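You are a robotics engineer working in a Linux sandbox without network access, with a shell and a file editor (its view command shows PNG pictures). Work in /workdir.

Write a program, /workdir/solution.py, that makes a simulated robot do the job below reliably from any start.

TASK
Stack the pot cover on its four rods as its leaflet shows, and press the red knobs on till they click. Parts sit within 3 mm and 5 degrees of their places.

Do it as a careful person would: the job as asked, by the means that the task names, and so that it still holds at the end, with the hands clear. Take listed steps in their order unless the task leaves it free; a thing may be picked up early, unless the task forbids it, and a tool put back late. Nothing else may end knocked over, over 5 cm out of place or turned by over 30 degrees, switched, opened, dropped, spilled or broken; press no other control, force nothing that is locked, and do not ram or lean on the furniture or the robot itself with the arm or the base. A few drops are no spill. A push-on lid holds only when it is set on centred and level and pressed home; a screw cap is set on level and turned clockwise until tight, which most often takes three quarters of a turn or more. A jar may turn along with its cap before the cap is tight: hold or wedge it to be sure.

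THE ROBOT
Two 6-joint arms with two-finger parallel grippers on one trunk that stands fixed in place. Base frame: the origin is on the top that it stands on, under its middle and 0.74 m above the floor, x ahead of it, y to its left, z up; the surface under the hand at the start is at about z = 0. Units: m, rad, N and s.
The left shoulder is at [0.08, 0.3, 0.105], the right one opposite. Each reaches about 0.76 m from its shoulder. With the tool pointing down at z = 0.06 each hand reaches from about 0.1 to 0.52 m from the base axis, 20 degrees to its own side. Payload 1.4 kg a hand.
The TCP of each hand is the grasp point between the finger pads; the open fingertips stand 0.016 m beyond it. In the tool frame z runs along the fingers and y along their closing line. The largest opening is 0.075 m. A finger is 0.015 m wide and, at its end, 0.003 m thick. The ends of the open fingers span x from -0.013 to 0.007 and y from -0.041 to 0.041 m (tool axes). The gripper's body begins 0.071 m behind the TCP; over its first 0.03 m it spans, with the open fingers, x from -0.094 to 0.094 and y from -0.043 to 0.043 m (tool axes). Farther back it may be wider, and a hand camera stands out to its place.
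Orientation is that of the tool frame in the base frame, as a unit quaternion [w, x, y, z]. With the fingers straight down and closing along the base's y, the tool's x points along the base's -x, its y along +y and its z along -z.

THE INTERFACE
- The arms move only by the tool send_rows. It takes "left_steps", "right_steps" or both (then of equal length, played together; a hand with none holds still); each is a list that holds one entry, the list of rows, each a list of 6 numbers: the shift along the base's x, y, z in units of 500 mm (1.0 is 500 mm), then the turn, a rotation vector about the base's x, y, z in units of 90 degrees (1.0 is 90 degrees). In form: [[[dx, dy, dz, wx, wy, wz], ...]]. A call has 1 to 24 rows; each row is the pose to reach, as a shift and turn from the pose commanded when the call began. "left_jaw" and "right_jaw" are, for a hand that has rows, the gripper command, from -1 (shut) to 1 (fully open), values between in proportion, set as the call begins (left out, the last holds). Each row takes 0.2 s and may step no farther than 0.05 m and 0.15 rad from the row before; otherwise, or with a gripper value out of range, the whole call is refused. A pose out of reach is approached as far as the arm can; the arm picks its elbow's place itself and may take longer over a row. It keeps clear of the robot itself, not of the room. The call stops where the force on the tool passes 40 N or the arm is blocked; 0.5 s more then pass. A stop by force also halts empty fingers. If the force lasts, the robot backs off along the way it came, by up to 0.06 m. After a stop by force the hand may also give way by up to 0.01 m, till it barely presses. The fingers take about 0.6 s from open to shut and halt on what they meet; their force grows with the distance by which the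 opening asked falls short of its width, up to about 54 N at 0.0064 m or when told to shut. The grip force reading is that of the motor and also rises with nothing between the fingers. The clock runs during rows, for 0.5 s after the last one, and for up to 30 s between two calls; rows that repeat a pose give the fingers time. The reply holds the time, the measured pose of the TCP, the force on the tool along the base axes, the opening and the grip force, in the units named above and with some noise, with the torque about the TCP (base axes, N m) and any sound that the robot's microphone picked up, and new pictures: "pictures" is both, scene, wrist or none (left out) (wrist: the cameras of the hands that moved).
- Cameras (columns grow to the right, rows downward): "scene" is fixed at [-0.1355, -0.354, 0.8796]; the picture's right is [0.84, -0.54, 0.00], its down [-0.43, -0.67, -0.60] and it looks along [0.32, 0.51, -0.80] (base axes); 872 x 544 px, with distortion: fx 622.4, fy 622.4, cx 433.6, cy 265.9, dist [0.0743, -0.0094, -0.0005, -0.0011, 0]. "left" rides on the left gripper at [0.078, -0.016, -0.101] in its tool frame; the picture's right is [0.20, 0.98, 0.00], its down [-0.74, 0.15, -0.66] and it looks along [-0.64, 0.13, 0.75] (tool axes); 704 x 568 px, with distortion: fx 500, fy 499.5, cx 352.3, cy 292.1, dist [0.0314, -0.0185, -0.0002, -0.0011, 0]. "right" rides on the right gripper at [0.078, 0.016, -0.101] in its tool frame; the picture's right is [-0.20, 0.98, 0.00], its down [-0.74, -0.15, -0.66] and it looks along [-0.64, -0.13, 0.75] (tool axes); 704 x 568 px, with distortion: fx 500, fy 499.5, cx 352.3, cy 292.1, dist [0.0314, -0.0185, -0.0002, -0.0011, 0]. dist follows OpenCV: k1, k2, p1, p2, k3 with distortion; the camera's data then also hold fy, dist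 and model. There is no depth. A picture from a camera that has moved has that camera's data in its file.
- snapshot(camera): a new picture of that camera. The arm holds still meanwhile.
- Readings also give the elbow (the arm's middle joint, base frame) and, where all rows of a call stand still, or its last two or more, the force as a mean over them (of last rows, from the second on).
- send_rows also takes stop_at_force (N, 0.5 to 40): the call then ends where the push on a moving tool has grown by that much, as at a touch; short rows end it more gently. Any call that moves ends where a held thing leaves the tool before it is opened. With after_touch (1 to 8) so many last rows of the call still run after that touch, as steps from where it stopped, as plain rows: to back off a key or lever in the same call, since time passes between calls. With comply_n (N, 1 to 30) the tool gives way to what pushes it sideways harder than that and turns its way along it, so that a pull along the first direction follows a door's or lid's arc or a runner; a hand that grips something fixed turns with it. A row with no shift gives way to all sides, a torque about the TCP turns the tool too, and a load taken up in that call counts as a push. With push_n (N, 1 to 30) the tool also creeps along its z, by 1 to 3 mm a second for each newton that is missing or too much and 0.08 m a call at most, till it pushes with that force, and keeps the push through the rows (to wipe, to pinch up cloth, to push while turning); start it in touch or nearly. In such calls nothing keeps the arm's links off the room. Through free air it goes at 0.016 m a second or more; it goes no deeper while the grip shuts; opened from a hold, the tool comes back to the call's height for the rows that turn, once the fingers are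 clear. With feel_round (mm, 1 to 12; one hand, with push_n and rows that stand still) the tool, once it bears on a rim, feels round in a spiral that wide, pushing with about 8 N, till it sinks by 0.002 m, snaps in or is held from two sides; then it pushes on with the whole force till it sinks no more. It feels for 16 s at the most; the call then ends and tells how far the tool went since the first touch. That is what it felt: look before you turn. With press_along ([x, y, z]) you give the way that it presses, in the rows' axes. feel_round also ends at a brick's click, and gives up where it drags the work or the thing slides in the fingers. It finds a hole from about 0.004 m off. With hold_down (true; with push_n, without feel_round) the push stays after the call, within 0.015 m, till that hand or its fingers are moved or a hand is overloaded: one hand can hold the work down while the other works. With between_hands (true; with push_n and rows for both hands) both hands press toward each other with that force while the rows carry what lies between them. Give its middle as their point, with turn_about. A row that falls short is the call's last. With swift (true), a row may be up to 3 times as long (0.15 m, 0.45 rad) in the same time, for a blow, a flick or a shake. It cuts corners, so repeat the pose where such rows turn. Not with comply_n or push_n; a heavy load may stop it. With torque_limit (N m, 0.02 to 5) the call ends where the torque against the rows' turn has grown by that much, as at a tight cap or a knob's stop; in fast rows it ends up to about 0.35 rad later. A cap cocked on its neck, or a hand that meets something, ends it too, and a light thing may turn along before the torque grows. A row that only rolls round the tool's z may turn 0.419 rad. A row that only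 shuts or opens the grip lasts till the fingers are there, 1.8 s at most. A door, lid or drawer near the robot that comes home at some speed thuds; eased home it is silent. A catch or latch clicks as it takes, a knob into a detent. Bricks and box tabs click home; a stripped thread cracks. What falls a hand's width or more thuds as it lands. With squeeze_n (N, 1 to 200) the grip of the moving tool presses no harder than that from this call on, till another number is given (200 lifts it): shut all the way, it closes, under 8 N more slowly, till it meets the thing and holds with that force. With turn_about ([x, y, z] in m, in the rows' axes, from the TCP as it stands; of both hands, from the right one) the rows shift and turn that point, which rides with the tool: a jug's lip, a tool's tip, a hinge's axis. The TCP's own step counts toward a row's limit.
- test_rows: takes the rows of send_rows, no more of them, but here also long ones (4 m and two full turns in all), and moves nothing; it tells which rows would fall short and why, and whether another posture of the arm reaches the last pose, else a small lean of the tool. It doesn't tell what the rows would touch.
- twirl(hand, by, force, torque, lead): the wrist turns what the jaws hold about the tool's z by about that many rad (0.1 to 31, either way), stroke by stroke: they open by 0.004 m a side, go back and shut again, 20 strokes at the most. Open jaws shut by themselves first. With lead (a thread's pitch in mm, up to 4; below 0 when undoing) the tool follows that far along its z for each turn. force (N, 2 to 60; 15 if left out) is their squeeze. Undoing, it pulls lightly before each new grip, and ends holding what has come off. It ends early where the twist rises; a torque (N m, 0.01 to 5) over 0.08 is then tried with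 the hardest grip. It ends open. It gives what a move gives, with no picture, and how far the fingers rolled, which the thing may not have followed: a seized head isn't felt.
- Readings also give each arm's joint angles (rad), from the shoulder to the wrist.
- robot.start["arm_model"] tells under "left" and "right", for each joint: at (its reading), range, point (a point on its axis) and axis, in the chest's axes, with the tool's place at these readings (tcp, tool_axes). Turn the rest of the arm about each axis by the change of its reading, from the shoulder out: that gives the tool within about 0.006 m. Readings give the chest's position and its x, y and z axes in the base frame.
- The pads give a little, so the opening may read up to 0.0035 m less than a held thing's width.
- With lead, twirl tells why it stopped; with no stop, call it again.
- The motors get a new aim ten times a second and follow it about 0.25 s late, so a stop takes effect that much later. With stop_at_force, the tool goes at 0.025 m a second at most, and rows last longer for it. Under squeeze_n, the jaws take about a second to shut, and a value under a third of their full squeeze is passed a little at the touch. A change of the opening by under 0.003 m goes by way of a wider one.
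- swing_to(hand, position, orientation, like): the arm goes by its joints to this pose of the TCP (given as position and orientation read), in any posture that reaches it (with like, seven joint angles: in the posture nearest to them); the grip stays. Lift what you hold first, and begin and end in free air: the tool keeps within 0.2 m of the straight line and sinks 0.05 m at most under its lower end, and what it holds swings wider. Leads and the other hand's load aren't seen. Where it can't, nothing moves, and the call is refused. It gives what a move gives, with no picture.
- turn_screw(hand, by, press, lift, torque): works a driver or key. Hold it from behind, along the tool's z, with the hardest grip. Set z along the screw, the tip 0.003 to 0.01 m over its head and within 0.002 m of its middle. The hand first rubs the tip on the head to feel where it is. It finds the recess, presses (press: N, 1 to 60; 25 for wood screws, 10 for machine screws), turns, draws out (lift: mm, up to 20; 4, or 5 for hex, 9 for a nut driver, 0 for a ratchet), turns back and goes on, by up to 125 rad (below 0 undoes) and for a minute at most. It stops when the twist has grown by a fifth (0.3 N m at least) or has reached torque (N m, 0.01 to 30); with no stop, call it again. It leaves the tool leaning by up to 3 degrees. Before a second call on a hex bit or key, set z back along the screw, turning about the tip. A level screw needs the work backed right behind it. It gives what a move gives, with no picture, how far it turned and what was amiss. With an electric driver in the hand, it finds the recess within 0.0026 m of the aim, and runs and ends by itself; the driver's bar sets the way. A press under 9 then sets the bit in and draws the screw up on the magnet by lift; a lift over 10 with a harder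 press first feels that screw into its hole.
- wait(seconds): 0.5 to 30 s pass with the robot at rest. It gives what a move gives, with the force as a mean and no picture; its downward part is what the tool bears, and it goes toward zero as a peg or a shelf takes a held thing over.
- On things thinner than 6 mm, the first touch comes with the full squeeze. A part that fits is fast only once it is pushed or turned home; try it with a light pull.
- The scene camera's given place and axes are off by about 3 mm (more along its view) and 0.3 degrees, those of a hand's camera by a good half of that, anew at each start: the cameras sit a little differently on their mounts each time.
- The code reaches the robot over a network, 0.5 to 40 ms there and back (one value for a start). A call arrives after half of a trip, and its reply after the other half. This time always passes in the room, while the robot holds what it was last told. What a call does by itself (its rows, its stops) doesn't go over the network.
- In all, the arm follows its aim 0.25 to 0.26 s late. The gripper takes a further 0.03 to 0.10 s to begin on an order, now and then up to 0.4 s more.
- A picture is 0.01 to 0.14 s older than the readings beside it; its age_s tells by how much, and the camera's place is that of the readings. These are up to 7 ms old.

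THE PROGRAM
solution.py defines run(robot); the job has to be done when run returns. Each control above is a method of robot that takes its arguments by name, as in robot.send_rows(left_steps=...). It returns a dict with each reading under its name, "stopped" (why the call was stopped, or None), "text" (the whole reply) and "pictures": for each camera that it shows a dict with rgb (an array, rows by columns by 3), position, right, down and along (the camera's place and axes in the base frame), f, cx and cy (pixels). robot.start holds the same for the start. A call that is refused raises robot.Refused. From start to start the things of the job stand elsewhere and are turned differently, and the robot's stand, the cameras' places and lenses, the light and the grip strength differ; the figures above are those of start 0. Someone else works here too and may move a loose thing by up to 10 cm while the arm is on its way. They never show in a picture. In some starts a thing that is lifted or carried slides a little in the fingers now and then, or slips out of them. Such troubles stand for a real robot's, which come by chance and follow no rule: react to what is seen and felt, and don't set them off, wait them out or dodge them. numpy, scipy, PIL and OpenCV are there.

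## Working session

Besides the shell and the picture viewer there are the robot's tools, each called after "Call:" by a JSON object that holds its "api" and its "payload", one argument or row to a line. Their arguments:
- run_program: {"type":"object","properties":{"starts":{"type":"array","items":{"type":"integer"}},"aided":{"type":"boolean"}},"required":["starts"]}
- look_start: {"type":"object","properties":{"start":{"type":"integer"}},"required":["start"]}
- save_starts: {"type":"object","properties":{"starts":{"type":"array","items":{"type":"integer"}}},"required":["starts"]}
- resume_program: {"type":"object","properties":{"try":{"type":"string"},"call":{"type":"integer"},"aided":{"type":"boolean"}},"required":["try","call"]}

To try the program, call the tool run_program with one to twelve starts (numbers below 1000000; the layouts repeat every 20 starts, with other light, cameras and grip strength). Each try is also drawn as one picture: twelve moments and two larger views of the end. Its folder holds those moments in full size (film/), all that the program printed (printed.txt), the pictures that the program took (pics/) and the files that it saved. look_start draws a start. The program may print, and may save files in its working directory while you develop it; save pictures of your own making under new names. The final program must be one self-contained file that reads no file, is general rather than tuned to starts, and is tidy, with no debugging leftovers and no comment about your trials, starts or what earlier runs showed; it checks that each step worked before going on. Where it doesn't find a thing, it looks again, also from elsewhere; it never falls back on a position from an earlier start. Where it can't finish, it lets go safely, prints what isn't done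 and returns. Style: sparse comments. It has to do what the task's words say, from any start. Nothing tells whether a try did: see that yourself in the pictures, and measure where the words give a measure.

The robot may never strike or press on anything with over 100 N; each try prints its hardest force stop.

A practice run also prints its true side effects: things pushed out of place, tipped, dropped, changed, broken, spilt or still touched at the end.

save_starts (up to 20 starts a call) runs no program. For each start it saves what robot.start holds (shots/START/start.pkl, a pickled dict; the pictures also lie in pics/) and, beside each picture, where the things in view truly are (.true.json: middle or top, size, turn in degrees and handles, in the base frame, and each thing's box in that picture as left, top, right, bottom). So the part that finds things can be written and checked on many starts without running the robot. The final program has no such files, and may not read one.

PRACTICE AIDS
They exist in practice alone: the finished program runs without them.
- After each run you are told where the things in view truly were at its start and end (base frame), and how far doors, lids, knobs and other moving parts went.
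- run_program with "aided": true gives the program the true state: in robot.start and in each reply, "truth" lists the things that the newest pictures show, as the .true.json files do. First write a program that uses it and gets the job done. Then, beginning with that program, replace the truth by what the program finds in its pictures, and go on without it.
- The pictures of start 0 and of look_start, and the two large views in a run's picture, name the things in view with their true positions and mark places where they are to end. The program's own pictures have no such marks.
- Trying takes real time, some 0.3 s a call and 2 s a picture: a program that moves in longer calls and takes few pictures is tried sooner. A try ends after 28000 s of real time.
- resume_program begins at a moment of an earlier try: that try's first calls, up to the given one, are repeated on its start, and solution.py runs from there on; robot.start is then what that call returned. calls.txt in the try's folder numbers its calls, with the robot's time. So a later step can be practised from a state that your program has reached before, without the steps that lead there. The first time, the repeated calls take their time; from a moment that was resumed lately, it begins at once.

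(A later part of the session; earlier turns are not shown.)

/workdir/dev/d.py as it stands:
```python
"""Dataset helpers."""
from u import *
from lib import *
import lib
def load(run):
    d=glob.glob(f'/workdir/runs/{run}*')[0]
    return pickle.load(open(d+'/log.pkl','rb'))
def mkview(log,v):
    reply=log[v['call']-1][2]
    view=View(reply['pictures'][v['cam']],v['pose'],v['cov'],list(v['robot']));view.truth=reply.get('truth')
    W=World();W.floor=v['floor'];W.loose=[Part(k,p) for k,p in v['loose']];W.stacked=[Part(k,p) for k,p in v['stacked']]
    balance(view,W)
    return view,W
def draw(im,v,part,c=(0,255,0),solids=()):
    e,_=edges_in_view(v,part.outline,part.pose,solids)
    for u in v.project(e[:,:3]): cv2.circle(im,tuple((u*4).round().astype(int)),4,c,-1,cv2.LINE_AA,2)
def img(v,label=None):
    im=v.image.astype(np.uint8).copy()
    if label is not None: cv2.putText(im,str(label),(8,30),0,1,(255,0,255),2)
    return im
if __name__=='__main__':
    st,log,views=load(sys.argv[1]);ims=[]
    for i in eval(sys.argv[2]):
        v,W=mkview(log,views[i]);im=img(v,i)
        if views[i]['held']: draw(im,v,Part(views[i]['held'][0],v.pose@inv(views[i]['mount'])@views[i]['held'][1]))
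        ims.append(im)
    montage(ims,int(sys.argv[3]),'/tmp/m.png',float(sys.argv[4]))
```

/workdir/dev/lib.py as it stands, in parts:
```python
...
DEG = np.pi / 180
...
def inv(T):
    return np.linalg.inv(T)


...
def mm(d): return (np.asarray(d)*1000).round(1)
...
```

View /workdir/runs/008_start0/film.png

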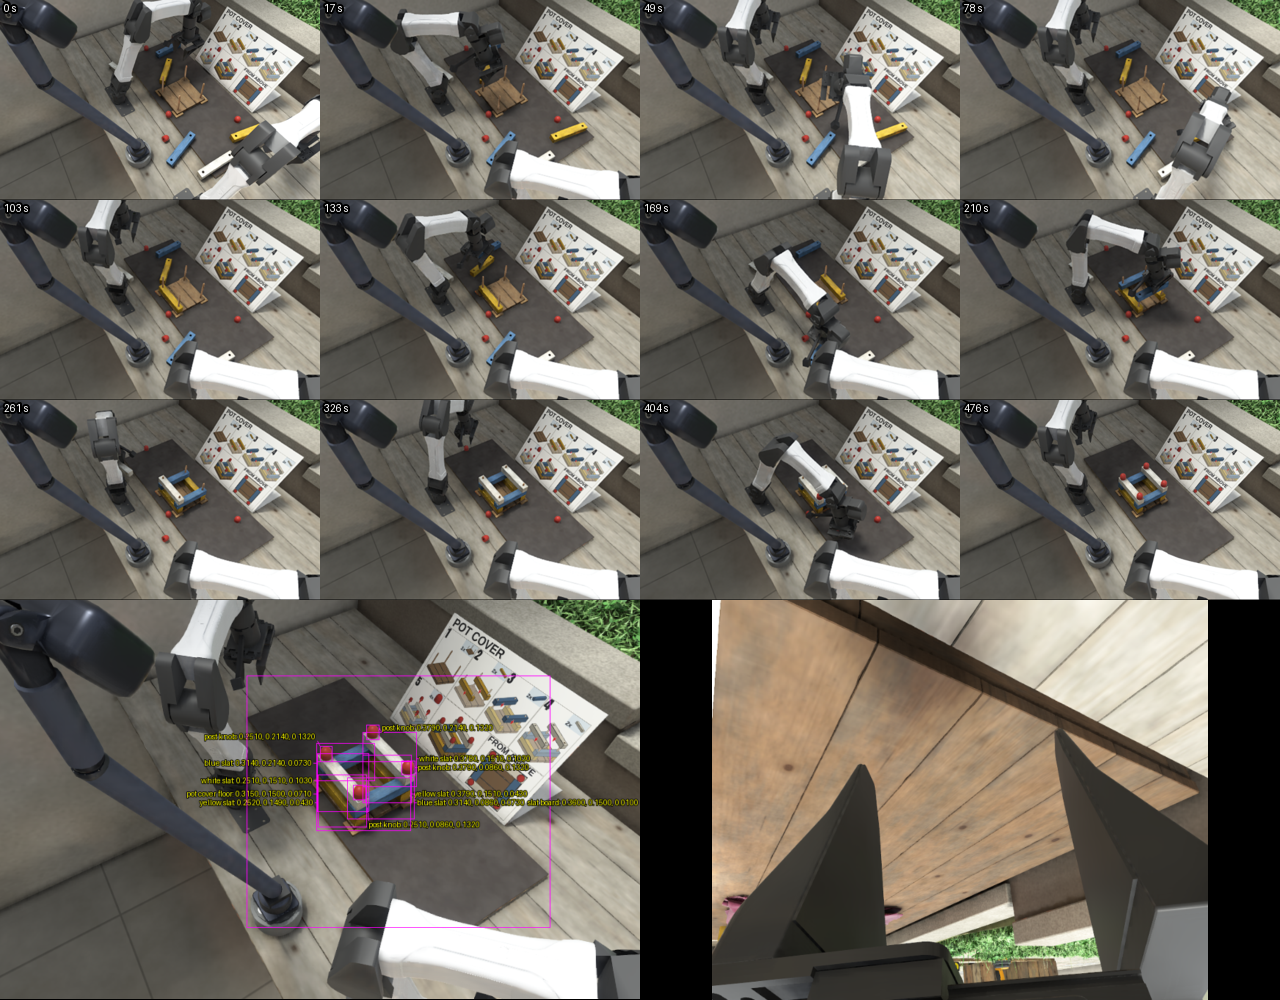

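```bash
cd /workdir && grep -v "    found" runs/008_start0/trace.txt | cut -c1-190 | head -330
```

```text
[4 t=4] floor [0.3108 0.1518 0.    ] [244, 273]
[6 t=12]   look 0 left True 0.76 [ -9.3   2.9   1.7   5.5 -27.4  -5.2]
[9 t=22]   look 1 left True 0.82 [ -6.    1.3  -3.5 -27.    1.6   3. ]
[12 t=31]   look 2 left True 0.73 [-0.3 -1.   1.4  4.5  7.4  1.1]
[14 t=36]   look 3 left True 0.81 [ 0.  -0.1 -0.7  0.1 -3.8  2. ]
[17 t=43]   look 4 right True 0.77 [-20.7   3.6   2.4  18.4 -60.  -18.1]
[20 t=53]   look 5 right True 0.77 [-5.7  9.8 -5.7 -6.8  5.3 -7.8]
[23 t=62]   look 6 right True 0.76 [ 0.4  0.7  1.8  2.8 -4.7  0.1]
[25 t=66]   look 7 right True 0.67 [-1.4  1.2 -0.5 -4.4  4.5  1. ]
[25 t=66] plan ('right', 'yellow [ 428.3 -161.    27.2] yaw 169 tilt 0 m 0.79 s 0.51', 'seat', 'lean', 31, array([ 0.6,  0. , 12.7]), 2.0, array([246.8, 152.2,  42.8]))
[27 t=72]   look 8 right False 0 [0. 0. 0. 0. 0. 0.]
[27 t=72] plan ('right', 'yellow [ 427.6 -161.1   27. ] yaw 169 tilt 0 m 0.76 s 1.52', 'seat', 'lean', 31, array([ 0.6,  0. , 12.7]), 1.3, array([246.8, 152.2,  42.8]))
[29 t=76]   look 9 right False 0 [0. 0. 0. 0. 0. 0.]
[29 t=76]   pre-grasp 0.7987 0.5405 [ 0.5 -0.3 -0.  -8.6  5.3 -3.1]
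[29 t=76]   settle [  0.3  -0.7 -14.1   1.4  -5.6  -2.5]
[30 t=77]   settle [-0.1  0.3  0.6 -3.4  5.4  0.5]
[31 t=78]   ease [ 0.8  0.1 -0.2  1.4  0.1 -0.3] [0.  0.2 1. ]
[31 t=78]   at grasp [ 0.8  0.1 -0.2  1.4  0.1 -0.3]
[32 t=79]   gripped 0.0272 [0.5 0.6 0.3 1.4 0.1 0.7] [-1.04 -0.64  0.97]
[35 t=85]   in hand 0.634 0.5676 [ 0.4  0.2  4.4 -2.  -2.3 -0. ]
[35 t=85]   look 10 right True 0.6 [-0.4  0.4  0.2  1.  -1.6  0.5]
[37 t=87]   in hand 0.6539 0.5676 [-0.   0.1 -0.   2.6  0.7 -0.4]
[37 t=87]   look 11 right True 0.61 [-0.2  0.2 -0.1 -0.4  0.1  1.2]
[37 t=87]   settle [ 0.7 -0.4  1.   7.9 -4.4  5.1]
[38 t=88]   settle [-0.1  0.8  0.2  2.2  0.7 -1.6]
[39 t=89]   settle [ 0.3  0.   0.6  2.2  2.8 -2.7]
[40 t=90]   ease [ 0.1 -0.1  0.1 -2.3 -1.  -1.2] [2.2 1.9 0.5]
[41 t=94]   ease [ -0.7  -0.1  -2.2 -10.1   1.8  -0.8] [0.  0.7 1.4]
[44 t=98]   look 12 right True 0.67 [-0.   0.2  0.2  0.2 -1.4  0.3]
[44 t=98]   on rods 0.8793 0.2635 1.0 [ 0.5 -0.1  0.3 -8.  -6.3 -2. ]
[44 t=98] plan ('left', 'yellow [334.2 319.   26.9] yaw 43 tilt 0 m 0.82 s 1.38', 'seat', 'lean', 14, array([12.7,  0. , 10.1]), 2.9, array([374.8, 151.4,  42.8]))
[47 t=106]   look 13 left True 0.56 [ 0.  -0.2  0.3 -2.7  1.  -0.4]
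[47 t=106] plan ('left', 'yellow [334.3 319.9  26.9] yaw 43 tilt 0 m 0.75 s 1.79', 'seat', 'lean', 14, array([12.7,  0. , 10.1]), 2.3, array([374.8, 151.4,  42.8]))
[49 t=109]   look 14 left False 0 [0. 0. 0. 0. 0. 0.]
[49 t=109]   pre-grasp 0.7648 0.527 [ 0.4  0.3  0.3  1.1  4.9 -0.6]
[49 t=109]   settle [ -0.7   0.8 -14.5   0.8   5.    1.8]
[50 t=110]   settle [ 1.2  0.5 -0.6  0.5 -3.1 -0.4]
[51 t=112]   ease [ 0.   0.1  1.9  0.3 -4.7  1.6] [-2.2  0.4 -0.4]
[51 t=112]   at grasp [ 0.   0.1  1.9  0.3 -4.7  1.6]
[52 t=113]   gripped 0.0273 [ 0.3 -0.4  2.2 -0.2 -5.2  3.5] [ 0.05 -0.34  0.72]
[55 t=120]   in hand 0.6243 0.3378 [  0.4   0.    0.4  -6.4 -57.4  -2.1]
[55 t=120]   look 15 left True 0.85 [-0.5 -0.2 -0.4  2.6  3.8  0.1]
[55 t=120] TROUBLE the yellow slat has shifted too far in the fingers
[58 t=126]   in hand 0.6532 0.3378 [  0.2  -0.2   1.  -10.2 -14.6  -1.4]
[58 t=126]   look 16 left False 0 [0. 0. 0. 0. 0. 0.]
[60 t=129]   ease [ 0.6 -0.8 -2.8 -6.7  2.6 -1. ] [-3.3  0.1  4.3]
[62 t=132] plan ('left', 'yellow [340. 360.  27.] yaw 15 tilt 0 m 0.75 s 0.40', 'seat', 'lean', 24, array([-0.3,  0. , 13.2]), 0.5, array([374.8, 151.4,  42.8]))
[64 t=134]   look 17 left True 0.81 [-0.1 -0.4  0.  -1.8 -0.3 -0.8]
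[64 t=134] plan ('left', 'yellow [339.8 360.3  27.3] yaw 15 tilt 0 m 0.77 s 1.80', 'seat', 'lean', 24, array([-0.3,  0. , 13.2]), 0.4, array([374.8, 151.4,  42.8]))
[66 t=138]   look 18 left False 0 [0. 0. 0. 0. 0. 0.]
[66 t=138]   pre-grasp 0.883 0.5676 [ 0.2  0.8  0.7  5.8 10.3  4.5]
[66 t=138]   settle [  1.   -0.7 -11.1  -4.5   1.2   0.3]
[67 t=138]   settle [ 0.1  0.5 -0.6  0.9 -1.7  1. ]
[68 t=140]   ease [ 0.5 -0.3 -1.3  0.8 -3.  -2.1] [0.7 0.  1.6]
[68 t=140]   at grasp [ 0.5 -0.3 -1.3  0.8 -3.  -2.1]
[69 t=141]   gripped 0.0272 [ 0.6  0.3 -1.1  1.5 -4.9  1. ] [-0.44  0.13  0.16]
[72 t=147]   in hand 0.6752 0.5135 [-0.3 -0.3  2.1 -3.9 -6.3  1.5]
[72 t=147]   look 19 left True 0.88 [ 0.1  0.1 -0.1  0.4  1.7 -0.7]
[74 t=149]   in hand 0.6883 0.5135 [ 0.  -0.   0.1  0.3  0.6  0.6]
[74 t=149]   look 20 left True 0.9 [ 0.  -0.2  0.  -0.2  2.2 -1.7]
[74 t=149]   settle [ 0.2 -0.1 -0.7 -2.  -2.4 -2.4]
[75 t=151]   ease [ 0.9  0.4  0.2  2.9  7.  -1.7] [ 0.9 -1.3  0.3]
[76 t=155]   ease [ 0.   0.2 -0.6  0.5 -3.6  7.8] [-2.2  0.2  1.5]
[79 t=159]   look 21 left True 0.64 [ 0.4  0.4  0.1  0.7 -0.1  0.8]
[79 t=159]   on rods 0.8017 0.3378 1.0 [-0.5 -0.1  0.3 11.5 -4.9 -5.8]
[79 t=159] plan ('left', 'blue [150.2 -70.   22.3] yaw 18 tilt 5 m 0.80 s 0.53', 'seat', 'lean', 14, array([-4.,  0.,  5.]), -0.6, array([311.2, 215.8,  72.8]))
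[81 t=166]   look 22 left False 0 [0. 0. 0. 0. 0. 0.]
[81 t=166] plan ('left', 'blue [149.7 -71.2  22.6] yaw 18 tilt 6 m 0.71 s 1.72', 'seat', 'lean', 14, array([-4.,  0.,  5.]), -0.5, array([311.2, 215.8,  72.8]))
[83 t=170]   look 23 left True 0.67 [ 0.3  0.2 -0.3  3.1 -0.7  0.7]
[83 t=170]   pre-grasp 0.7483 0.5743 [ 0.5  0.9  0.8 -3.6  3.9 -2.1]
[83 t=170]   settle [  0.7   1.4 -12.7   4.1  -3.5  -5.4]
[84 t=171]   settle [-0.6 -1.5  1.2 -4.3  0.4  1.3]
[85 t=171]   settle [ 0.1  0.3 -0.1 -4.3  0.4  4.3]
[86 t=173]   ease [ 0.8  0.7 -0.3 -1.   2.3  3.6] [ 2.  -1.9  1. ]
[86 t=173]   at grasp [ 0.8  0.7 -0.3 -1.   2.3  3.6]
[87 t=175]   gripped 0.0273 [ 0.3  0.6 -0.5 -0.4  2.5 -3.2] [ 0.08  1.06 -0.08]
[90 t=180]   in hand 0.6597 0.4527 [-0.8 -0.2  0.6  4.1  7.5  3.8]
[90 t=180]   look 24 left True 0.86 [-0.1 -0.2  0.   0.  -0.2 -1.1]
[92 t=181]   in hand 0.6506 0.4595 [-0.1  0.   0.1  0.6  0.8  0.3]
[92 t=181]   look 25 left True 0.62 [-0.1  0.  -0.   0.9  0.1 -0.7]
[92 t=181]   settle [-0.2  0.  -0.2 -1.6 -8.4  2. ]
[93 t=183]   ease [0.1 0.6 0.2 0.5 3.9 1.5] [ 3.6 -0.8  1.8]
[94 t=186]   ease [-0.3  0.3 -0.8  3.3 12.3  1.5] [0.7 0.6 4.6]
[97 t=190]   look 26 left False 0.39 [0. 0. 0. 0. 0. 0.]
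[97 t=190]   on rods 0.8227 0.4392 1.0 [-0.1  0.9  0.7  8.6 16.1  5.7]
[97 t=190] plan ('left', 'blue [440.3 452.   26.8] yaw 4 tilt 0 m 0.67 s 1.08', 'seat', 'lean', 19, array([-4.,  0.,  5.]), -0.2, array([310.4,  87.8,  72.8]))
[99 t=193]   look 27 left False 0 [0. 0. 0. 0. 0. 0.]
[99 t=193] plan ('left', 'blue [438.7 450.8  27.2] yaw 4 tilt 0 m 0.66 s 1.77', 'seat', 'lean', 19, array([-4.,  0.,  5.]), -0.2, array([310.4,  87.8,  72.8]))
[101 t=197]   look 28 left False 0 [0. 0. 0. 0. 0. 0.]
[101 t=197]   pre-grasp 0.7689 0.5811 [ 0.4  0.3 -0.2  2.8  0.3  1.6]
[101 t=197]   settle [  1.9   2.2 -13.1   2.7   3.9   2.8]
[102 t=197]   settle [ 0.  -1.2 -1.2  0.9 -5.   2.5]
[103 t=199]   ease [-1.   0.1 -0.9 -4.6  1.6 -0.7] [2.4 0.3 6.2]
[103 t=199]   at grasp [-1.   0.1 -0.9 -4.6  1.6 -0.7]
[104 t=201]   gripped 0.0272 [-2.   0.5 -0.9 -3.1  6.6  2.4] [-0.85  0.09  4.17]
[107 t=206]   in hand 0.6423 0.4932 [ 1.7 -0.2  0.5 -1.1  4.5  2.2]
[107 t=206]   look 29 left True 0.78 [ 0.  -0.2 -0.1 -0.1  0.9 -1.2]
[109 t=208]   in hand 0.6644 0.4932 [ 0.  -0.   0.  -0.1  0.1  0.6]
[109 t=208]   look 30 left True 0.77 [-0.1 -0.3 -0.2 -0.4  1.7 -1.5]
[109 t=208]   settle [-0.1 -0.6  0.9 -3.5 -4.   3.8]
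[110 t=208]   settle [ 0.3  0.4  0.2  0.1  0.4 -2.3]
[111 t=210]   ease [-0.5  0.9 -1.3  4.   5.5 -2.4] [ 3.  -2.   1.3]
[112 t=213]   ease [-0.3  0.8 -1.2  3.   5.4  2.4] [1.5 0.2 1.2]
[115 t=217]   look 31 left True 0.69 [ 0.2  0.1 -0.1  0.3 -0.2 -0.1]
[115 t=217]   on rods 0.843 0.4122 1.0 [-0.1 -0.1  0.9  1.8 14.5  2.3]
[115 t=217] plan ('left', 'white [ 223.3 -195.3   26.9] yaw -2 tilt 0 m 0.85 s 0.27', 'seat', 'lean', 31, array([ 0.6,  0. , 12.7]), 1.4, array([246.8, 152.2, 102.8]))
[117 t=221]   look 32 left True 0.73 [ 0.1  0.3 -0.7  2.7  0.1  0.4]
[117 t=221] plan ('left', 'white [ 223.6 -194.8   27.1] yaw -1 tilt 0 m 0.84 s 1.74', 'seat', 'lean', 31, array([ 0.6,  0. , 12.7]), 1.4, array([246.8, 152.2, 102.8]))
[119 t=225]   look 33 left True 0.89 [-0.2  0.2 -0.4  0.8 -0.2  0.4]
[119 t=225]   pre-grasp 0.9647 0.5043 [-0.2  0.2  0.3 -0.3  7.2 -1.7]
[119 t=225]   settle [  0.7  -4.1 -12.3   1.9  -1.3   1.4]
[120 t=226]   settle [-0.6 -1.1 -0.9  1.9 -1.3  1.4]
[121 t=227]   ease [-1.1 -0.1 -0.1 -6.4  0.1  2.3] [ 0.  -0.3  1.8]
[121 t=227]   at grasp [-1.1 -0.1 -0.1 -6.4  0.1  2.3]
[122 t=228]   gripped 0.0274 [-2.1  0.4  0.1 -2.6  0.1 -5.1] [-0.2   3.44  0.33]
[125 t=234]   in hand 0.5992 0.5676 [  1.4  -0.2  -1.4  -8.1 -17.4  -2.2]
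[125 t=234]   look 34 left True 0.81 [ 0.4  0.3 -0.1  1.6  0.6  0.5]
[127 t=236]   in hand 0.5813 0.5676 [ 0.   0.  -0.  -0.3 -0.  -0.6]
[127 t=236]   look 35 left True 0.71 [ 0.2  0.1 -0.   1.1 -0.4  1.6]
[127 t=236]   settle [ 0.9 -0.8 -0.1  0.2 -3.7 -1.9]
[128 t=236]   settle [-0.3  0.1  0.4  0.7 -2.8  0.1]
[129 t=238]   ease [ 0.2  1.5 -1.   5.   1.4  1.1] [ 2.6 -0.1 -0.2]
[130 t=240]   ease [-0.5  0.6 -0.7  3.2 -2.1 -1.9] [ 2.  -1.3  4.8]
[133 t=243]   look 36 left True 0.71 [ 0.3  0.2 -0.  -0.7 -0.3  0.8]
[133 t=243]   on rods 0.9108 0.4392 1.0 [ 0.1 -0.   0.9 12.7 -9.1  2.7]
[133 t=243] plan ('left', 'white [139.7 447.5  14.1] yaw 105 tilt 90 m 0.67 s 0.75', 'relay', 'lean', 0, array([-4.,  0., 14.]), 1.4, array([160. , 510. ,  19.8]))
[136 t=252]   look 37 left False 0 [0. 0. 0. 0. 0. 0.]
[136 t=252] plan ('left', 'white [139.7 447.8  14.2] yaw 105 tilt 90 m 0.80 s 1.83', 'relay', 'lean', 0, array([-4.,  0., 14.]), 1.3, array([160. , 510. ,  19.8]))
[138 t=256]   look 38 left False 0 [0. 0. 0. 0. 0. 0.]
[138 t=256]   pre-grasp 0.7324 0.6083 [ 0.1  0.1 -0.4 -3.7  3.7 -4.5]
[138 t=256]   settle [ -0.7   0.1 -14.3   0.7  -0.1  -0.3]
[139 t=257]   settle [ 0.1 -0.6  0.2  2.7 -0.7 -1.3]
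[140 t=258]   ease [-0.8  0.3 -0.5 -0.   0.3  3.7] [-0.7 -0.1  0.5]
[140 t=258]   at grasp [-0.8  0.3 -0.5 -0.   0.3  3.7]
[141 t=260]   gripped 0.0295 [-0.2  0.1 -0.7  0.8  2.2  2.7] [-0.14 -1.    0.57]
[144 t=265]   in hand 0.892 0.2917 [-0.6 -0.1  0.3 -8.8  4.2 -2.7]
[144 t=265]   look 39 left False 0 [0. 0. 0. 0. 0. 0.]
[146 t=268]   ease [-1.6 -0.4 -2.2  3.2 14.6 -4.4] [-2.8  1.9  0.8]
[148 t=270] plan ('left', 'white [160. 510.  15.] yaw 90 tilt 0 m 0.80 s 0.40', 'seat', 'lean', 19, array([-4.,  0.,  5.]), 0.3, array([374.8, 151.4, 102.8]))
[150 t=275]   look 40 left False 0 [0. 0. 0. 0. 0. 0.]
[150 t=275] plan ('left', 'white [145.  512.3  15.2] yaw 91 tilt 0 m 0.79 s 1.82', 'seat', 'lean', 19, array([-4.,  0.,  5.]), 0.1, array([374.8, 151.4, 102.8]))
[152 t=277]   look 41 left False 0 [0. 0. 0. 0. 0. 0.]
[152 t=277]   pre-grasp 0.6859 0.5743 [-0.3  0.4 -0.  -7.5  1.9  3.4]
[152 t=277]   settle [  0.4   1.  -13.9  -3.1   2.3  -2. ]
[153 t=278]   settle [-0.7  0.4 -0.1  3.2 -2.4 -0.4]
[154 t=280]   ease [-0.5 -1.2 -0.4 -2.8  0.9 -0.2] [1.5 2.4 6.7]
[154 t=280]   at grasp [-0.5 -1.2 -0.4 -2.8  0.9 -0.2]
[155 t=281]   gripped 0.0272 [-0.2 -1.2 -0.4 -1.9 -1.  -2.6] [0.38 0.25 4.25]
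[159 t=290]   in hand 0.6108 0.4662 [  1.    0.7   5.1  -0.1 -26.6   5.8]
[159 t=290]   look 42 left True 0.9 [-0.   0.  -0.  -0.5  1.  -1. ]
[161 t=292]   in hand 0.6068 0.4662 [ 0.  -0.  -0.  -0.9  0.3  0.4]
[161 t=292]   look 43 left True 0.9 [ 0.   0.  -0.1 -0.2 -0.   0.8]
[161 t=292]   settle [-0.3 -0.3 -0.4  1.1  4.7  4.4]
[162 t=293]    stopped: stopped in row 3 (left hand): the force on the tool changed by as much as was asked; the commanded pose now lies on the row's line, as far along as the tool got
[162 t=293]   ease [  1.4   0.  -18.1   5.4  27.8  -2.2] [-2.8  1.8 -0.6]
[163 t=294]    stopped: stopped in row 2 (left hand): the force on the tool changed by as much as was asked; the commanded pose now lies on the row's line, as far along as the tool got
[163 t=294]   ease [  1.1   0.1 -18.1   2.7  12.3  -1.8] [-3.3  1.8 -1.5]
[166 t=297]   in hand 0.6133 0.4527 [  0.1  -0.    0.    0.2 -13.9   0.3]
[166 t=297]   look 44 left True 0.85 [ 0.1  0.  -0.1 -0.   0.2  0.6]
[168 t=298]   in hand 0.6156 0.4527 [-0.   0.   0.  -0.2 -0.3 -0.3]
[168 t=298]   look 45 left True 0.88 [-0.   0.  -0.1 -0.3  0.3  0.7]
[168 t=298]   settle [ 0.2 -0.   0.1 -4.  -8.9  3.1]
[169 t=300]    stopped: stopped in row 3 (left hand): the force on the tool changed by as much as was asked; the commanded pose now lies on the row's line, as far along as the tool got
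[169 t=300]   ease [  2.    0.1 -17.9   6.2  25.2   0.4] [-3.7  1.5 -0.4]
[170 t=301]    stopped: stopped in row 2 (left hand): the force on the tool changed by as much as was asked; the commanded pose now lies on the row's line, as far along as the tool got
[170 t=301]   ease [  1.6  -0.4 -18.1   1.7   8.   -1.3] [-3.8  1.6 -1.8]
[173 t=304]   in hand 0.6097 0.4459 [  0.1  -0.   -0.    1.1 -14.9   1.2]
[173 t=304]   look 46 left True 0.73 [ 0.1  0.1 -0.  -0.3 -0.3  0.9]
[175 t=307]   in hand 0.6118 0.4459 [-0.   0.   0.  -0.7 -0.6  0.3]
[175 t=307]   look 47 left True 0.88 [-0.2  0.   0.1 -0.1  1.4 -2. ]
[177 t=308]   in hand 0.6257 0.4459 [-0.  -0.   0.   0.1  0.2  0.2]
[177 t=308]   look 48 left True 0.89 [-0.1  0.  -0.   0.   0.9 -1.3]
[177 t=308]   settle [ 0.  -1.2 -0.5 -6.1 -0.9 -1. ]
[178 t=309]   settle [-0.9 -0.   1.1  1.2 -4.5 -2.9]
[179 t=310]   settle [ 0.1  0.4  0.9  1.5 -1.3 -1. ]
[180 t=312]   ease [-0.2  2.2 -1.5  2.3  9.   4.2] [0.1 0.  0.5]
[181 t=313]   ease [-0.6  1.1  0.3 13.4 -1.3 -1.2] [ 1.7 -3.2  0.8]
[184 t=316]   look 49 left True 0.7 [ 0.1  0.1 -0.   0.1  0.3  0.5]
[184 t=316]   on rods 0.8442 0.4392 1.0 [-0.8 -0.  -0.1 -0.1 -6.8  2. ]
[184 t=316] plan ('left', 'red [341.6 530.4  25.6] yaw -0 tilt 0 m 0.78 s 2.43', 'seat', 'lean', 20, array([-3.4,  0. ,  5.7]), 0.2, array([246.4,  88.2, 131.3]))
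[186 t=323]   look 50 left False 0 [0. 0. 0. 0. 0. 0.]
[186 t=323] plan ('left', 'red [341.8 530.5  25.6] yaw 0 tilt 0 m 0.80 s 2.15', 'seat', 'lean', 20, array([-3.4,  0. ,  5.7]), 0.2, array([246.4,  88.2, 131.3]))
[188 t=327]   look 51 left False 0 [0. 0. 0. 0. 0. 0.]
[188 t=327]   pre-grasp 0.6989 1.0 [ 0.7 -0.3  0.1 -0.6 -0.6  0.2]
[188 t=327]   settle [ -0.6  -0.8 -13.2   4.7   1.3   3.5]
[189 t=327]   settle [ 1.7  0.5  0.8 -3.9 -2.7 -4. ]
[190 t=328]   settle [-0.5 -0.6 -0.7 -5.7 -0.3 -4. ]
[191 t=330]   ease [-0.2  0.2 -0.9  1.7  1.5 -0.5] [2.2 2.  5.2]
[191 t=330]   at grasp [-0.2  0.2 -0.9  1.7  1.5 -0.5]
[192 t=331]   gripped 0.0247 [-0.8 -0.1 -0.8  3.1  7.5  4.6] [0.62 0.39 3.39]
[195 t=338]   in hand 0.7834 0.5536 [ 1.4  0.   0.5 -1.1  3.4  0.4]
[195 t=338]   look 52 left True 0.94 [ 0.1  0.  -0.   0.2 -0.   0. ]
[197 t=339]   in hand 0.7477 0.5536 [ 0.  -0.  -0.  -0.9 -2.1  0.3]
[197 t=339]   look 53 left True 0.95 [ 0.   0.  -0.1  0.5  0.5 -0.3]
[197 t=339]   settle [ 0.5 -0.6 -0.  -0.7  0.8 -1.7]
[198 t=340]   settle [ 0.1 -0.   0.3 -2.1 -0.6 -1.7]
[199 t=341]    sound: heard snap
[199 t=341]   ease [-0.7  1.1 -1.1  2.1 -3.4 -1.5] [-0.4 -0.3  3.1]
[199 t=341]   settle [-0.7  1.1 -1.1  2.1 -3.3 -1.6]
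[202 t=344]   look 54 left True 0.83 [-0.1 -0.   0.  -0.6  0.5 -0.9]
[202 t=344]   on rods 0.7664 1.0 1.0 [ 0.1 -0.7  0.6 -6.8 -2.8 -0. ]
[202 t=344] plan ('left', 'red [124.8   6.1  13.4] yaw -0 tilt 0 m 0.71 s 0.78', 'seat', 'lean', 20, array([-3.4,  0. ,  8.7]), 0.9, array([375.2, 215.4, 131.3]))
[204 t=351]   look 55 left False 0 [0. 0. 0. 0. 0. 0.]
[204 t=351] plan ('right', 'red [127.6   7.1  13. ] yaw -170 tilt 99 m 0.75 s 2.23', 'relay', 'lean', 80, array([-5.9,  0. , 11.8]), 5.7, array([280. ,   0. ,  30.2]))
[208 t=363]   look 56 right False 0 [0. 0. 0. 0. 0. 0.]
[208 t=363] plan ('left', 'red [125.7   5.8  13.2] yaw -177 tilt 99 m 0.62 s 1.96', 'relay', 'lean', 70, array([-5.8,  0. , 11.1]), 4.3, array([250. , -60. ,  29.1]))
[212 t=375]   look 57 left False 0 [0. 0. 0. 0. 0. 0.]
[212 t=375] plan ('left', 'red [125.7   6.7  12.8] yaw -176 tilt 102 m 0.65 s 2.22', 'relay', 'lean', 70, array([-5.8,  0. , 11.1]), 4.1, array([250. , -60. ,  29.1]))
[214 t=379]   look 58 left False 0 [0. 0. 0. 0. 0. 0.]
[214 t=379]   pre-grasp 0.7416 1.0 [ 1.6  0.4  1.  -2.   6.9 -5.2]
[214 t=379]   settle [  1.2   0.7 -12.2  -0.6   5.5   3.5]
[215 t=380]   settle [ 0.6  0.1 -0.6  2.2 -3.7 -2.8]
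[216 t=382]   ease [ 0.  -0.4  0.7  2.9 -1.6 -2.3] [-0.5 -0.9  0.8]
[216 t=382]   at grasp [ 0.  -0.4  0.7  2.9 -1.6 -2.3]
[217 t=382]   gripped 0.0241 [-0.3 -0.8  1.   2.4 -4.3 -4.9] [-0.11 -0.41  0.59]
[220 t=388]   in hand 0.9042 0.6324 [ 0.5  0.  -0.1 -1.  60.2  3.3]
[220 t=388]   look 59 left True 0.93 [ 0.3 -0.2 -0.2  0.6 -0.9  1. ]
[222 t=392]   ease [-0.5 -0.4 -1.2  4.   1.9  1.8] [-0.3  0.7  3. ]
[224 t=394] plan ('left', 'red [250.  -60.   25.5] yaw -60 tilt 0 m 0.65 s 0.40', 'seat', 'lean', 20, array([-3.4,  0. ,  8.7]), 0.7, array([375.2, 215.4, 131.3]))
[226 t=398]   look 60 left False 0 [0. 0. 0. 0. 0. 0.]
[226 t=398] plan ('left', 'red [247.2 -52.4  25.6] yaw -0 tilt 0 m 0.83 s 2.34', 'seat', 'lean', 20, array([-3.4,  0. ,  8.7]), 0.5, array([375.2, 215.4, 131.3]))
[228 t=401]   look 61 left False 0 [0. 0. 0. 0. 0. 0.]
[228 t=401]   pre-grasp 0.8256 1.0 [-1.2 -0.9  1.4 -1.9 -1.1 -0.1]
[228 t=401]   settle [  0.3  -1.8 -11.9  -1.4   1.1   1.6]
[229 t=402]   settle [-0.3  0.6 -0.2  1.2  2.5  2.6]
[230 t=404]   ease [-0.1  0.9  0.1  2.4  0.5 -4. ] [ 0.6 -0.5  1.9]
[230 t=404]   at grasp [-0.1  0.9  0.1  2.4  0.5 -4. ]
[231 t=405]   gripped 0.0241 [ 0.1  0.5  0.4  2.9 -0.6 -1.4] [ 0.42 -0.5   0.5 ]
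[234 t=410]   in hand 0.8145 0.5179 [-0.4  0.1  0.3 -0.6 -7.1  0.2]
[234 t=410]   look 62 left True 0.78 [ 0.1  0.   0.1 -0.2 -1.2  0.2]
[236 t=412]   in hand 0.8214 0.5179 [ 0.1 -0.  -0.1 -1.1 -3.2  0.4]
[236 t=412]   look 63 left False 0 [0. 0. 0. 0. 0. 0.]
[236 t=412]   settle [-0.7 -0.9 -0.4 -0.9  3.7 -0.2]
[237 t=413]   settle [ 0.3  0.3 -0.1 -0.5  1.5  0.9]
[238 t=414]    sound: heard snap
[238 t=414]   ease [-0.4  0.8 -1.  -1.4  2.8  0.4] [ 3.3 -1.3  5.4]
[238 t=414]   settle [-0.4  0.8 -1.  -1.5  2.8  0.4]
[241 t=417]   look 64 left True 0.61 [ 0.1 -0.   0.1  0.5 -0.9 -0.3]
[241 t=417]   on rods 0.8471 1.0 1.0 [ 0.6  0.7  1.2  0.4 -8.6  0.1]
[241 t=417] plan ('left', 'red [441.7 -90.9  25.6] yaw -0 tilt 0 m 0.95 s 1.55', 'seat', 'lean', 30, array([-4.,  0.,  9.]), 1.2, array([374.4,  87.4, 131.3]))
[243 t=422]   look 65 left False 0 [0. 0. 0. 0. 0. 0.]
[243 t=422] plan ('left', 'red [438.9 -89.1  25.3] yaw 0 tilt 0 m 0.80 s 2.26', 'seat', 'lean', 30, array([-4.,  0.,  9.]), 1.3, array([374.4,  87.4, 131.3]))
[245 t=425]   look 66 left False 0 [0. 0. 0. 0. 0. 0.]
[245 t=425]   pre-grasp 0.8141 1.0 [ 0.7  0.4  1.4 -0.4 -2.6  0.7]
[245 t=425]   settle [  1.1   1.2 -12.3   0.2  -4.9  -0.3]
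[246 t=426]   settle [-0.3  0.2  0.6 -2.4 -5.4  0.3]
[247 t=428]   ease [ 0.1 -0.2 -0.1  5.   4.2 -0.6] [ 5.1 -5.2 -0.1]
[247 t=428]   at grasp [ 0.1 -0.2 -0.1  5.   4.2 -0.6]
[248 t=429]   gripped 0.0247 [ 0.  -0.3  0.5  0.5  5.9 -1.1] [ 0.26 -0.57  0.26]
[251 t=433]   in hand 0.9731 0.5 [-1.5  0.1  0.5  0.2  0.6 -0.1]
[251 t=433]   look 67 left True 0.87 [-0.   0.  -0.1  0.5  0.1  0.5]
[253 t=435]   in hand 0.9138 0.5 [-0.   0.   0.  -0.2 -2.4  0.1]
[253 t=435]   look 68 left True 0.96 [-0.2  0.  -0.1  0.1  1.5 -1.1]
[253 t=435]   settle [ 0.4 -1.6  1.1 -1.8 -0.7 -1.8]
[254 t=436]   settle [-1.  -0.2 -1.  -0.   2.9 -1.8]
[255 t=437]   settle [-0.5  0.7  0.2  0.4  2.8 -0.5]
[256 t=437]   settle [ 0.5  1.2 -0.   1.4 -7.5  7.1]
[258 t=439]    sound: heard snap
[258 t=439]   ease [ 0.1  1.4 -1.4  5.2  3.7  2.5] [ 3.2 -0.9  6.1]
[258 t=439]   settle [ 0.1  1.4 -1.3  5.2  3.8  2.4]
[261 t=442]   look 69 left True 0.86 [-0.2 -0.   0.  -0.8  1.6 -1.7]
[261 t=442]   on rods 0.6168 1.0 1.0 [ 0.2 -0.4  0.5 -3.1  5.9 -0. ]
[261 t=442] plan ('left', 'red [199.2  95.1  25.6] yaw -0 tilt 0 m 0.92 s 2.13', 'seat', 'lean', -20, array([-0.6,  0. ,  5.7]), 1.5, array([247.2, 216.2, 131.3]))
[263 t=448]   look 70 left False 0 [0. 0. 0. 0. 0. 0.]
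[263 t=448] plan ('left', 'red [199.2  95.2  25.3] yaw -0 tilt 0 m 0.93 s 2.30', 'seat', 'lean', -20, array([-0.6,  0. ,  5.7]), 1.5, array([247.2, 216.2, 131.3]))
[265 t=450]   look 71 left False 0 [0. 0. 0. 0. 0. 0.]
[265 t=450]   pre-grasp 0.8975 1.0 [ 1.4  0.1  0.6  1.3  0.8 -0. ]
[265 t=450]   settle [  2.6  -0.5 -11.6  -6.3  -1.3   2.5]
[266 t=451]   settle [-0.9  0.3 -1.2  7.8  1.   1.6]
[267 t=453]   ease [-1.  -0.2 -3.1 -5.9  8.9 -5.9] [-3.5  3.   7.6]
[267 t=453]   at grasp [-1.  -0.2 -3.1 -5.9  8.9 -5.9]
[268 t=454]   gripped 0.0243 [-1.4  1.  -2.3 -0.8  9.8 -3.3] [-1.05 -1.61  4.1 ]
[272 t=466]   in hand 0.7492 0.5714 [ -2.   -0.1   0.6  -2.2 -21.9  -0.8]
[272 t=466]   look 72 left False 0 [0. 0. 0. 0. 0. 0.]
[274 t=467]   in hand 0.6792 0.5714 [-0.2  0.   0.3  0.1  4.5  0. ]
[274 t=467]   look 73 left False 0 [0. 0. 0. 0. 0. 0.]
[274 t=467]   settle [ 0.8  1.3  1.3  0.6 -0.6 -2. ]
[275 t=468]   settle [-1.3 -0.5  0.7  0.2 -1.8 -1.7]
[276 t=469]   settle [-0.6 -0.1 -0.3  0.2  0.5 -1.6]
[277 t=470]    sound: heard snap
[277 t=470]   ease [ 0.1  0.4 -2.4  2.1  7.8  7. ] [1.7 1.2 5.3]
[277 t=470]   settle [ 0.1  0.4 -2.4  2.3  7.9  6.9]
[280 t=473]   look 74 left True 0.6 [-0.1 -0.   0.   0.3  0.7  0.6]
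[280 t=473]   on rods 0.8076 1.0 1.0 [-0.2 -0.4  1.8 -5.7 -3.8  0. ]
```

```bash
cd /workdir && cat > dev/theld.py <<'E'
"""Held part's estimated place against the truth, both relative to the floor."""
from d import *
for run in sys.argv[1:]:
    st,log,views=load(run)
    dt=np.array([l[3] for l in log]);pic=np.array([bool(l[2].get('pictures')) for l in log]);ts=np.diff([0]+[l[2].get('time_s',np.nan) for l in log])
    print(run,'pic calls',pic.sum(),dt[pic].mean().round(2),'others',(~pic).sum(),dt[~pic].mean().round(2),'sum',dt[pic].sum().round(),dt[~pic].sum().round())
    for i,v in enumerate(views):
        tr=log[v['call']-1][2].get('truth')
        if not v['held'] or not tr: continue
        T=v['pose']@inv(v['mount'])@v['held'][1]
        if i==10: print(tr)
        things=tr if isinstance(tr,list) else sum(tr.values(),[])
        print(i,v['held'][0],mm(T[:3,3]-v['floor'][:3,3]),round(np.arctan2(T[1,0],T[0,0])/DEG,2),mm(T[:2,2]))
E
cd dev && python3 theld.py 008 | cut -c1-1500
```

```text
008 pic calls 77 2.6 others 204 3.33 sum 200.0 680.0
[{'name': 'yellow slat', 'centre': [0.337, 0.317, 0.027], 'size': [0.16, 0.028, 0.03], 'yaw': -137.0, 'tilt': 0, 'foot_top_z': [0.012, 0.042]}, {'name': 'yellow slat', 'centre': [0.248, 0.152, 0.162], 'size': [0.16, 0.028, 0.03], 'yaw': 90.0, 'tilt': 0, 'foot_top_z': [0.146, 0.177]}, {'name': 'blue slat', 'centre': [0.44, 0.449, 0.027], 'size': [0.16, 0.028, 0.03], 'yaw': -175.0, 'tilt': 0, 'foot_top_z': [0.012, 0.042]}, {'name': 'blue slat', 'centre': [0.156, -0.073, 0.023], 'size': [0.16, 0.028, 0.03], 'yaw': -162.0, 'tilt': 6, 'foot_top_z': [0.0, 0.046]}, {'name': 'white slat', 'centre': [0.142, 0.444, 0.014], 'size': [0.16, 0.028, 0.03], 'yaw': -75.0, 'tilt': 90, 'foot_top_z': [0.0, 0.028]}, {'name': 'white slat', 'centre':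 [0.228, -0.197, 0.027], 'size': [0.16, 0.028, 0.03], 'yaw': 179.0, 'tilt': 0, 'foot_top_z': [0.012, 0.042]}, {'name': 'post knob', 'centre': [0.343, 0.528, 0.026], 'size': [0.026, 0.026, 0.027], 'yaw': 127.0, 'tilt': 0, 'foot_top_z': [0.012, 0.039]}, {'name': 'post knob', 'centre': [0.204, 0.092, 0.026], 'size': [0.026, 0.026, 0.027], 'yaw': 9.0, 'tilt': 0, 'foot_top_z': [0.012, 0.039]}, {'name': 'post knob', 'centre': [0.133, 0.003, 0.012], 'size': [0.026, 0.026, 0.027], 'yaw': 141.0, 'tilt': 105, 'foot_top_z': [-0.007, 0.031]}, {'name': 'post knob', 'centre': [0.445, -0.09, 0.026], 'size': [0.026, 0.026, 0.027], 'yaw': -92.0, 'tilt': 0, 'foot_top_z': [0.012, 0.039]}, {'name': 'pot cover floor', 'centre': [0.315, 0.15, 0.071], 'size': [0.16, 0.16, 0.1
10 yellow [-66.7   3.2 161.5] 89.65 [ 2.6 -1.7]
11 yellow [-65.5   1.  149.4] 89.46 [4.7 8.4]
15 yellow [ 61.2   0.2 162.6] -90.39 [-160.4   58.1]
16 yellow [ 30.  207.2  71.9] 14.84 [-13.5 -10.6]
19 yellow [ 62.1  -1.1 163.5] -90.37 [-81.5   3.4]
20 yellow [ 63.   -0.  151.5] -90.26 [-48.7  -2.9]
24 blue [  3.1  62.3 164. ] -0.52 [4.4 0.7]
25 blue [  0.6  64.1 150.9] -0.49 [ 8.5 -1.7]
29 blue [ -1.1 -65.4 162.3] -0.68 [ 6.3 -4.5]
30 blue [ -0.2 -63.6 149.6] -0.65 [ 4.7 -3.1]
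34 white [-64.5   5.1 163.4] -89.7 [-3.9 13.6]
35 white [-64.4   1.8 150.9] -90.23 [ 2.3 -0.7]
39 white [-190.3  359.5   40.1] 89.51 [485.6  -7.8]
42 white [ 64.1  -0.5 159.3] -90.56 [-77.2  24. ]
43 white [ 63.7   0.7 151.5] -90.56 [-57.1   1.5]
44 white [ 63.    0.4 162.2] -90.44 [-66.8   5.5]
45 white [ 63.1   0.1 150.6] -90.46 [-45.7  -3.8]
46 white [-98.7  72.8 167.1] -103.33 [-275.3   14.4]
47 white [ 63.    2.  163.7] -90.36 [-75.2  -7.3]
48 white [ 62.8   1.2 151.4] -90.33 [-50.9  -5.9]
52 red [-64.7 -61.3 160.8] -90.26 [-3.6 -7.5]
53 red [-64.7 -62.6 149.4] -90.23 [ 0.1 -1.8]
59 red [ -60.6 -209.6   72.8] -59.99 [ 201.  -350.7]
62 red [ 65.3  64.8 164. ] -15.31 [-12.7  -0.6]
63 red [ 64.9  64.6 150. ] -15.31 [-3.5 -0.8]
67 red [ 63.7 -63.8 162.2] -90.15 [ 0.7 -3.3]
68 red [ 62.9 -62.5 148.2] -90.3 [ 2.3 -2. ]
72 red [-63.5  66.3 161.3] 104.39 [  3.4 -25.8]
73 red [-63.8  63.7 148.4] 104.76 [ 0.7 -0.5]
```

```bash
cd /workdir/dev && python3 d.py 008 "[43,45,48,35]" 2 1.0
```

```text
(no output)
```

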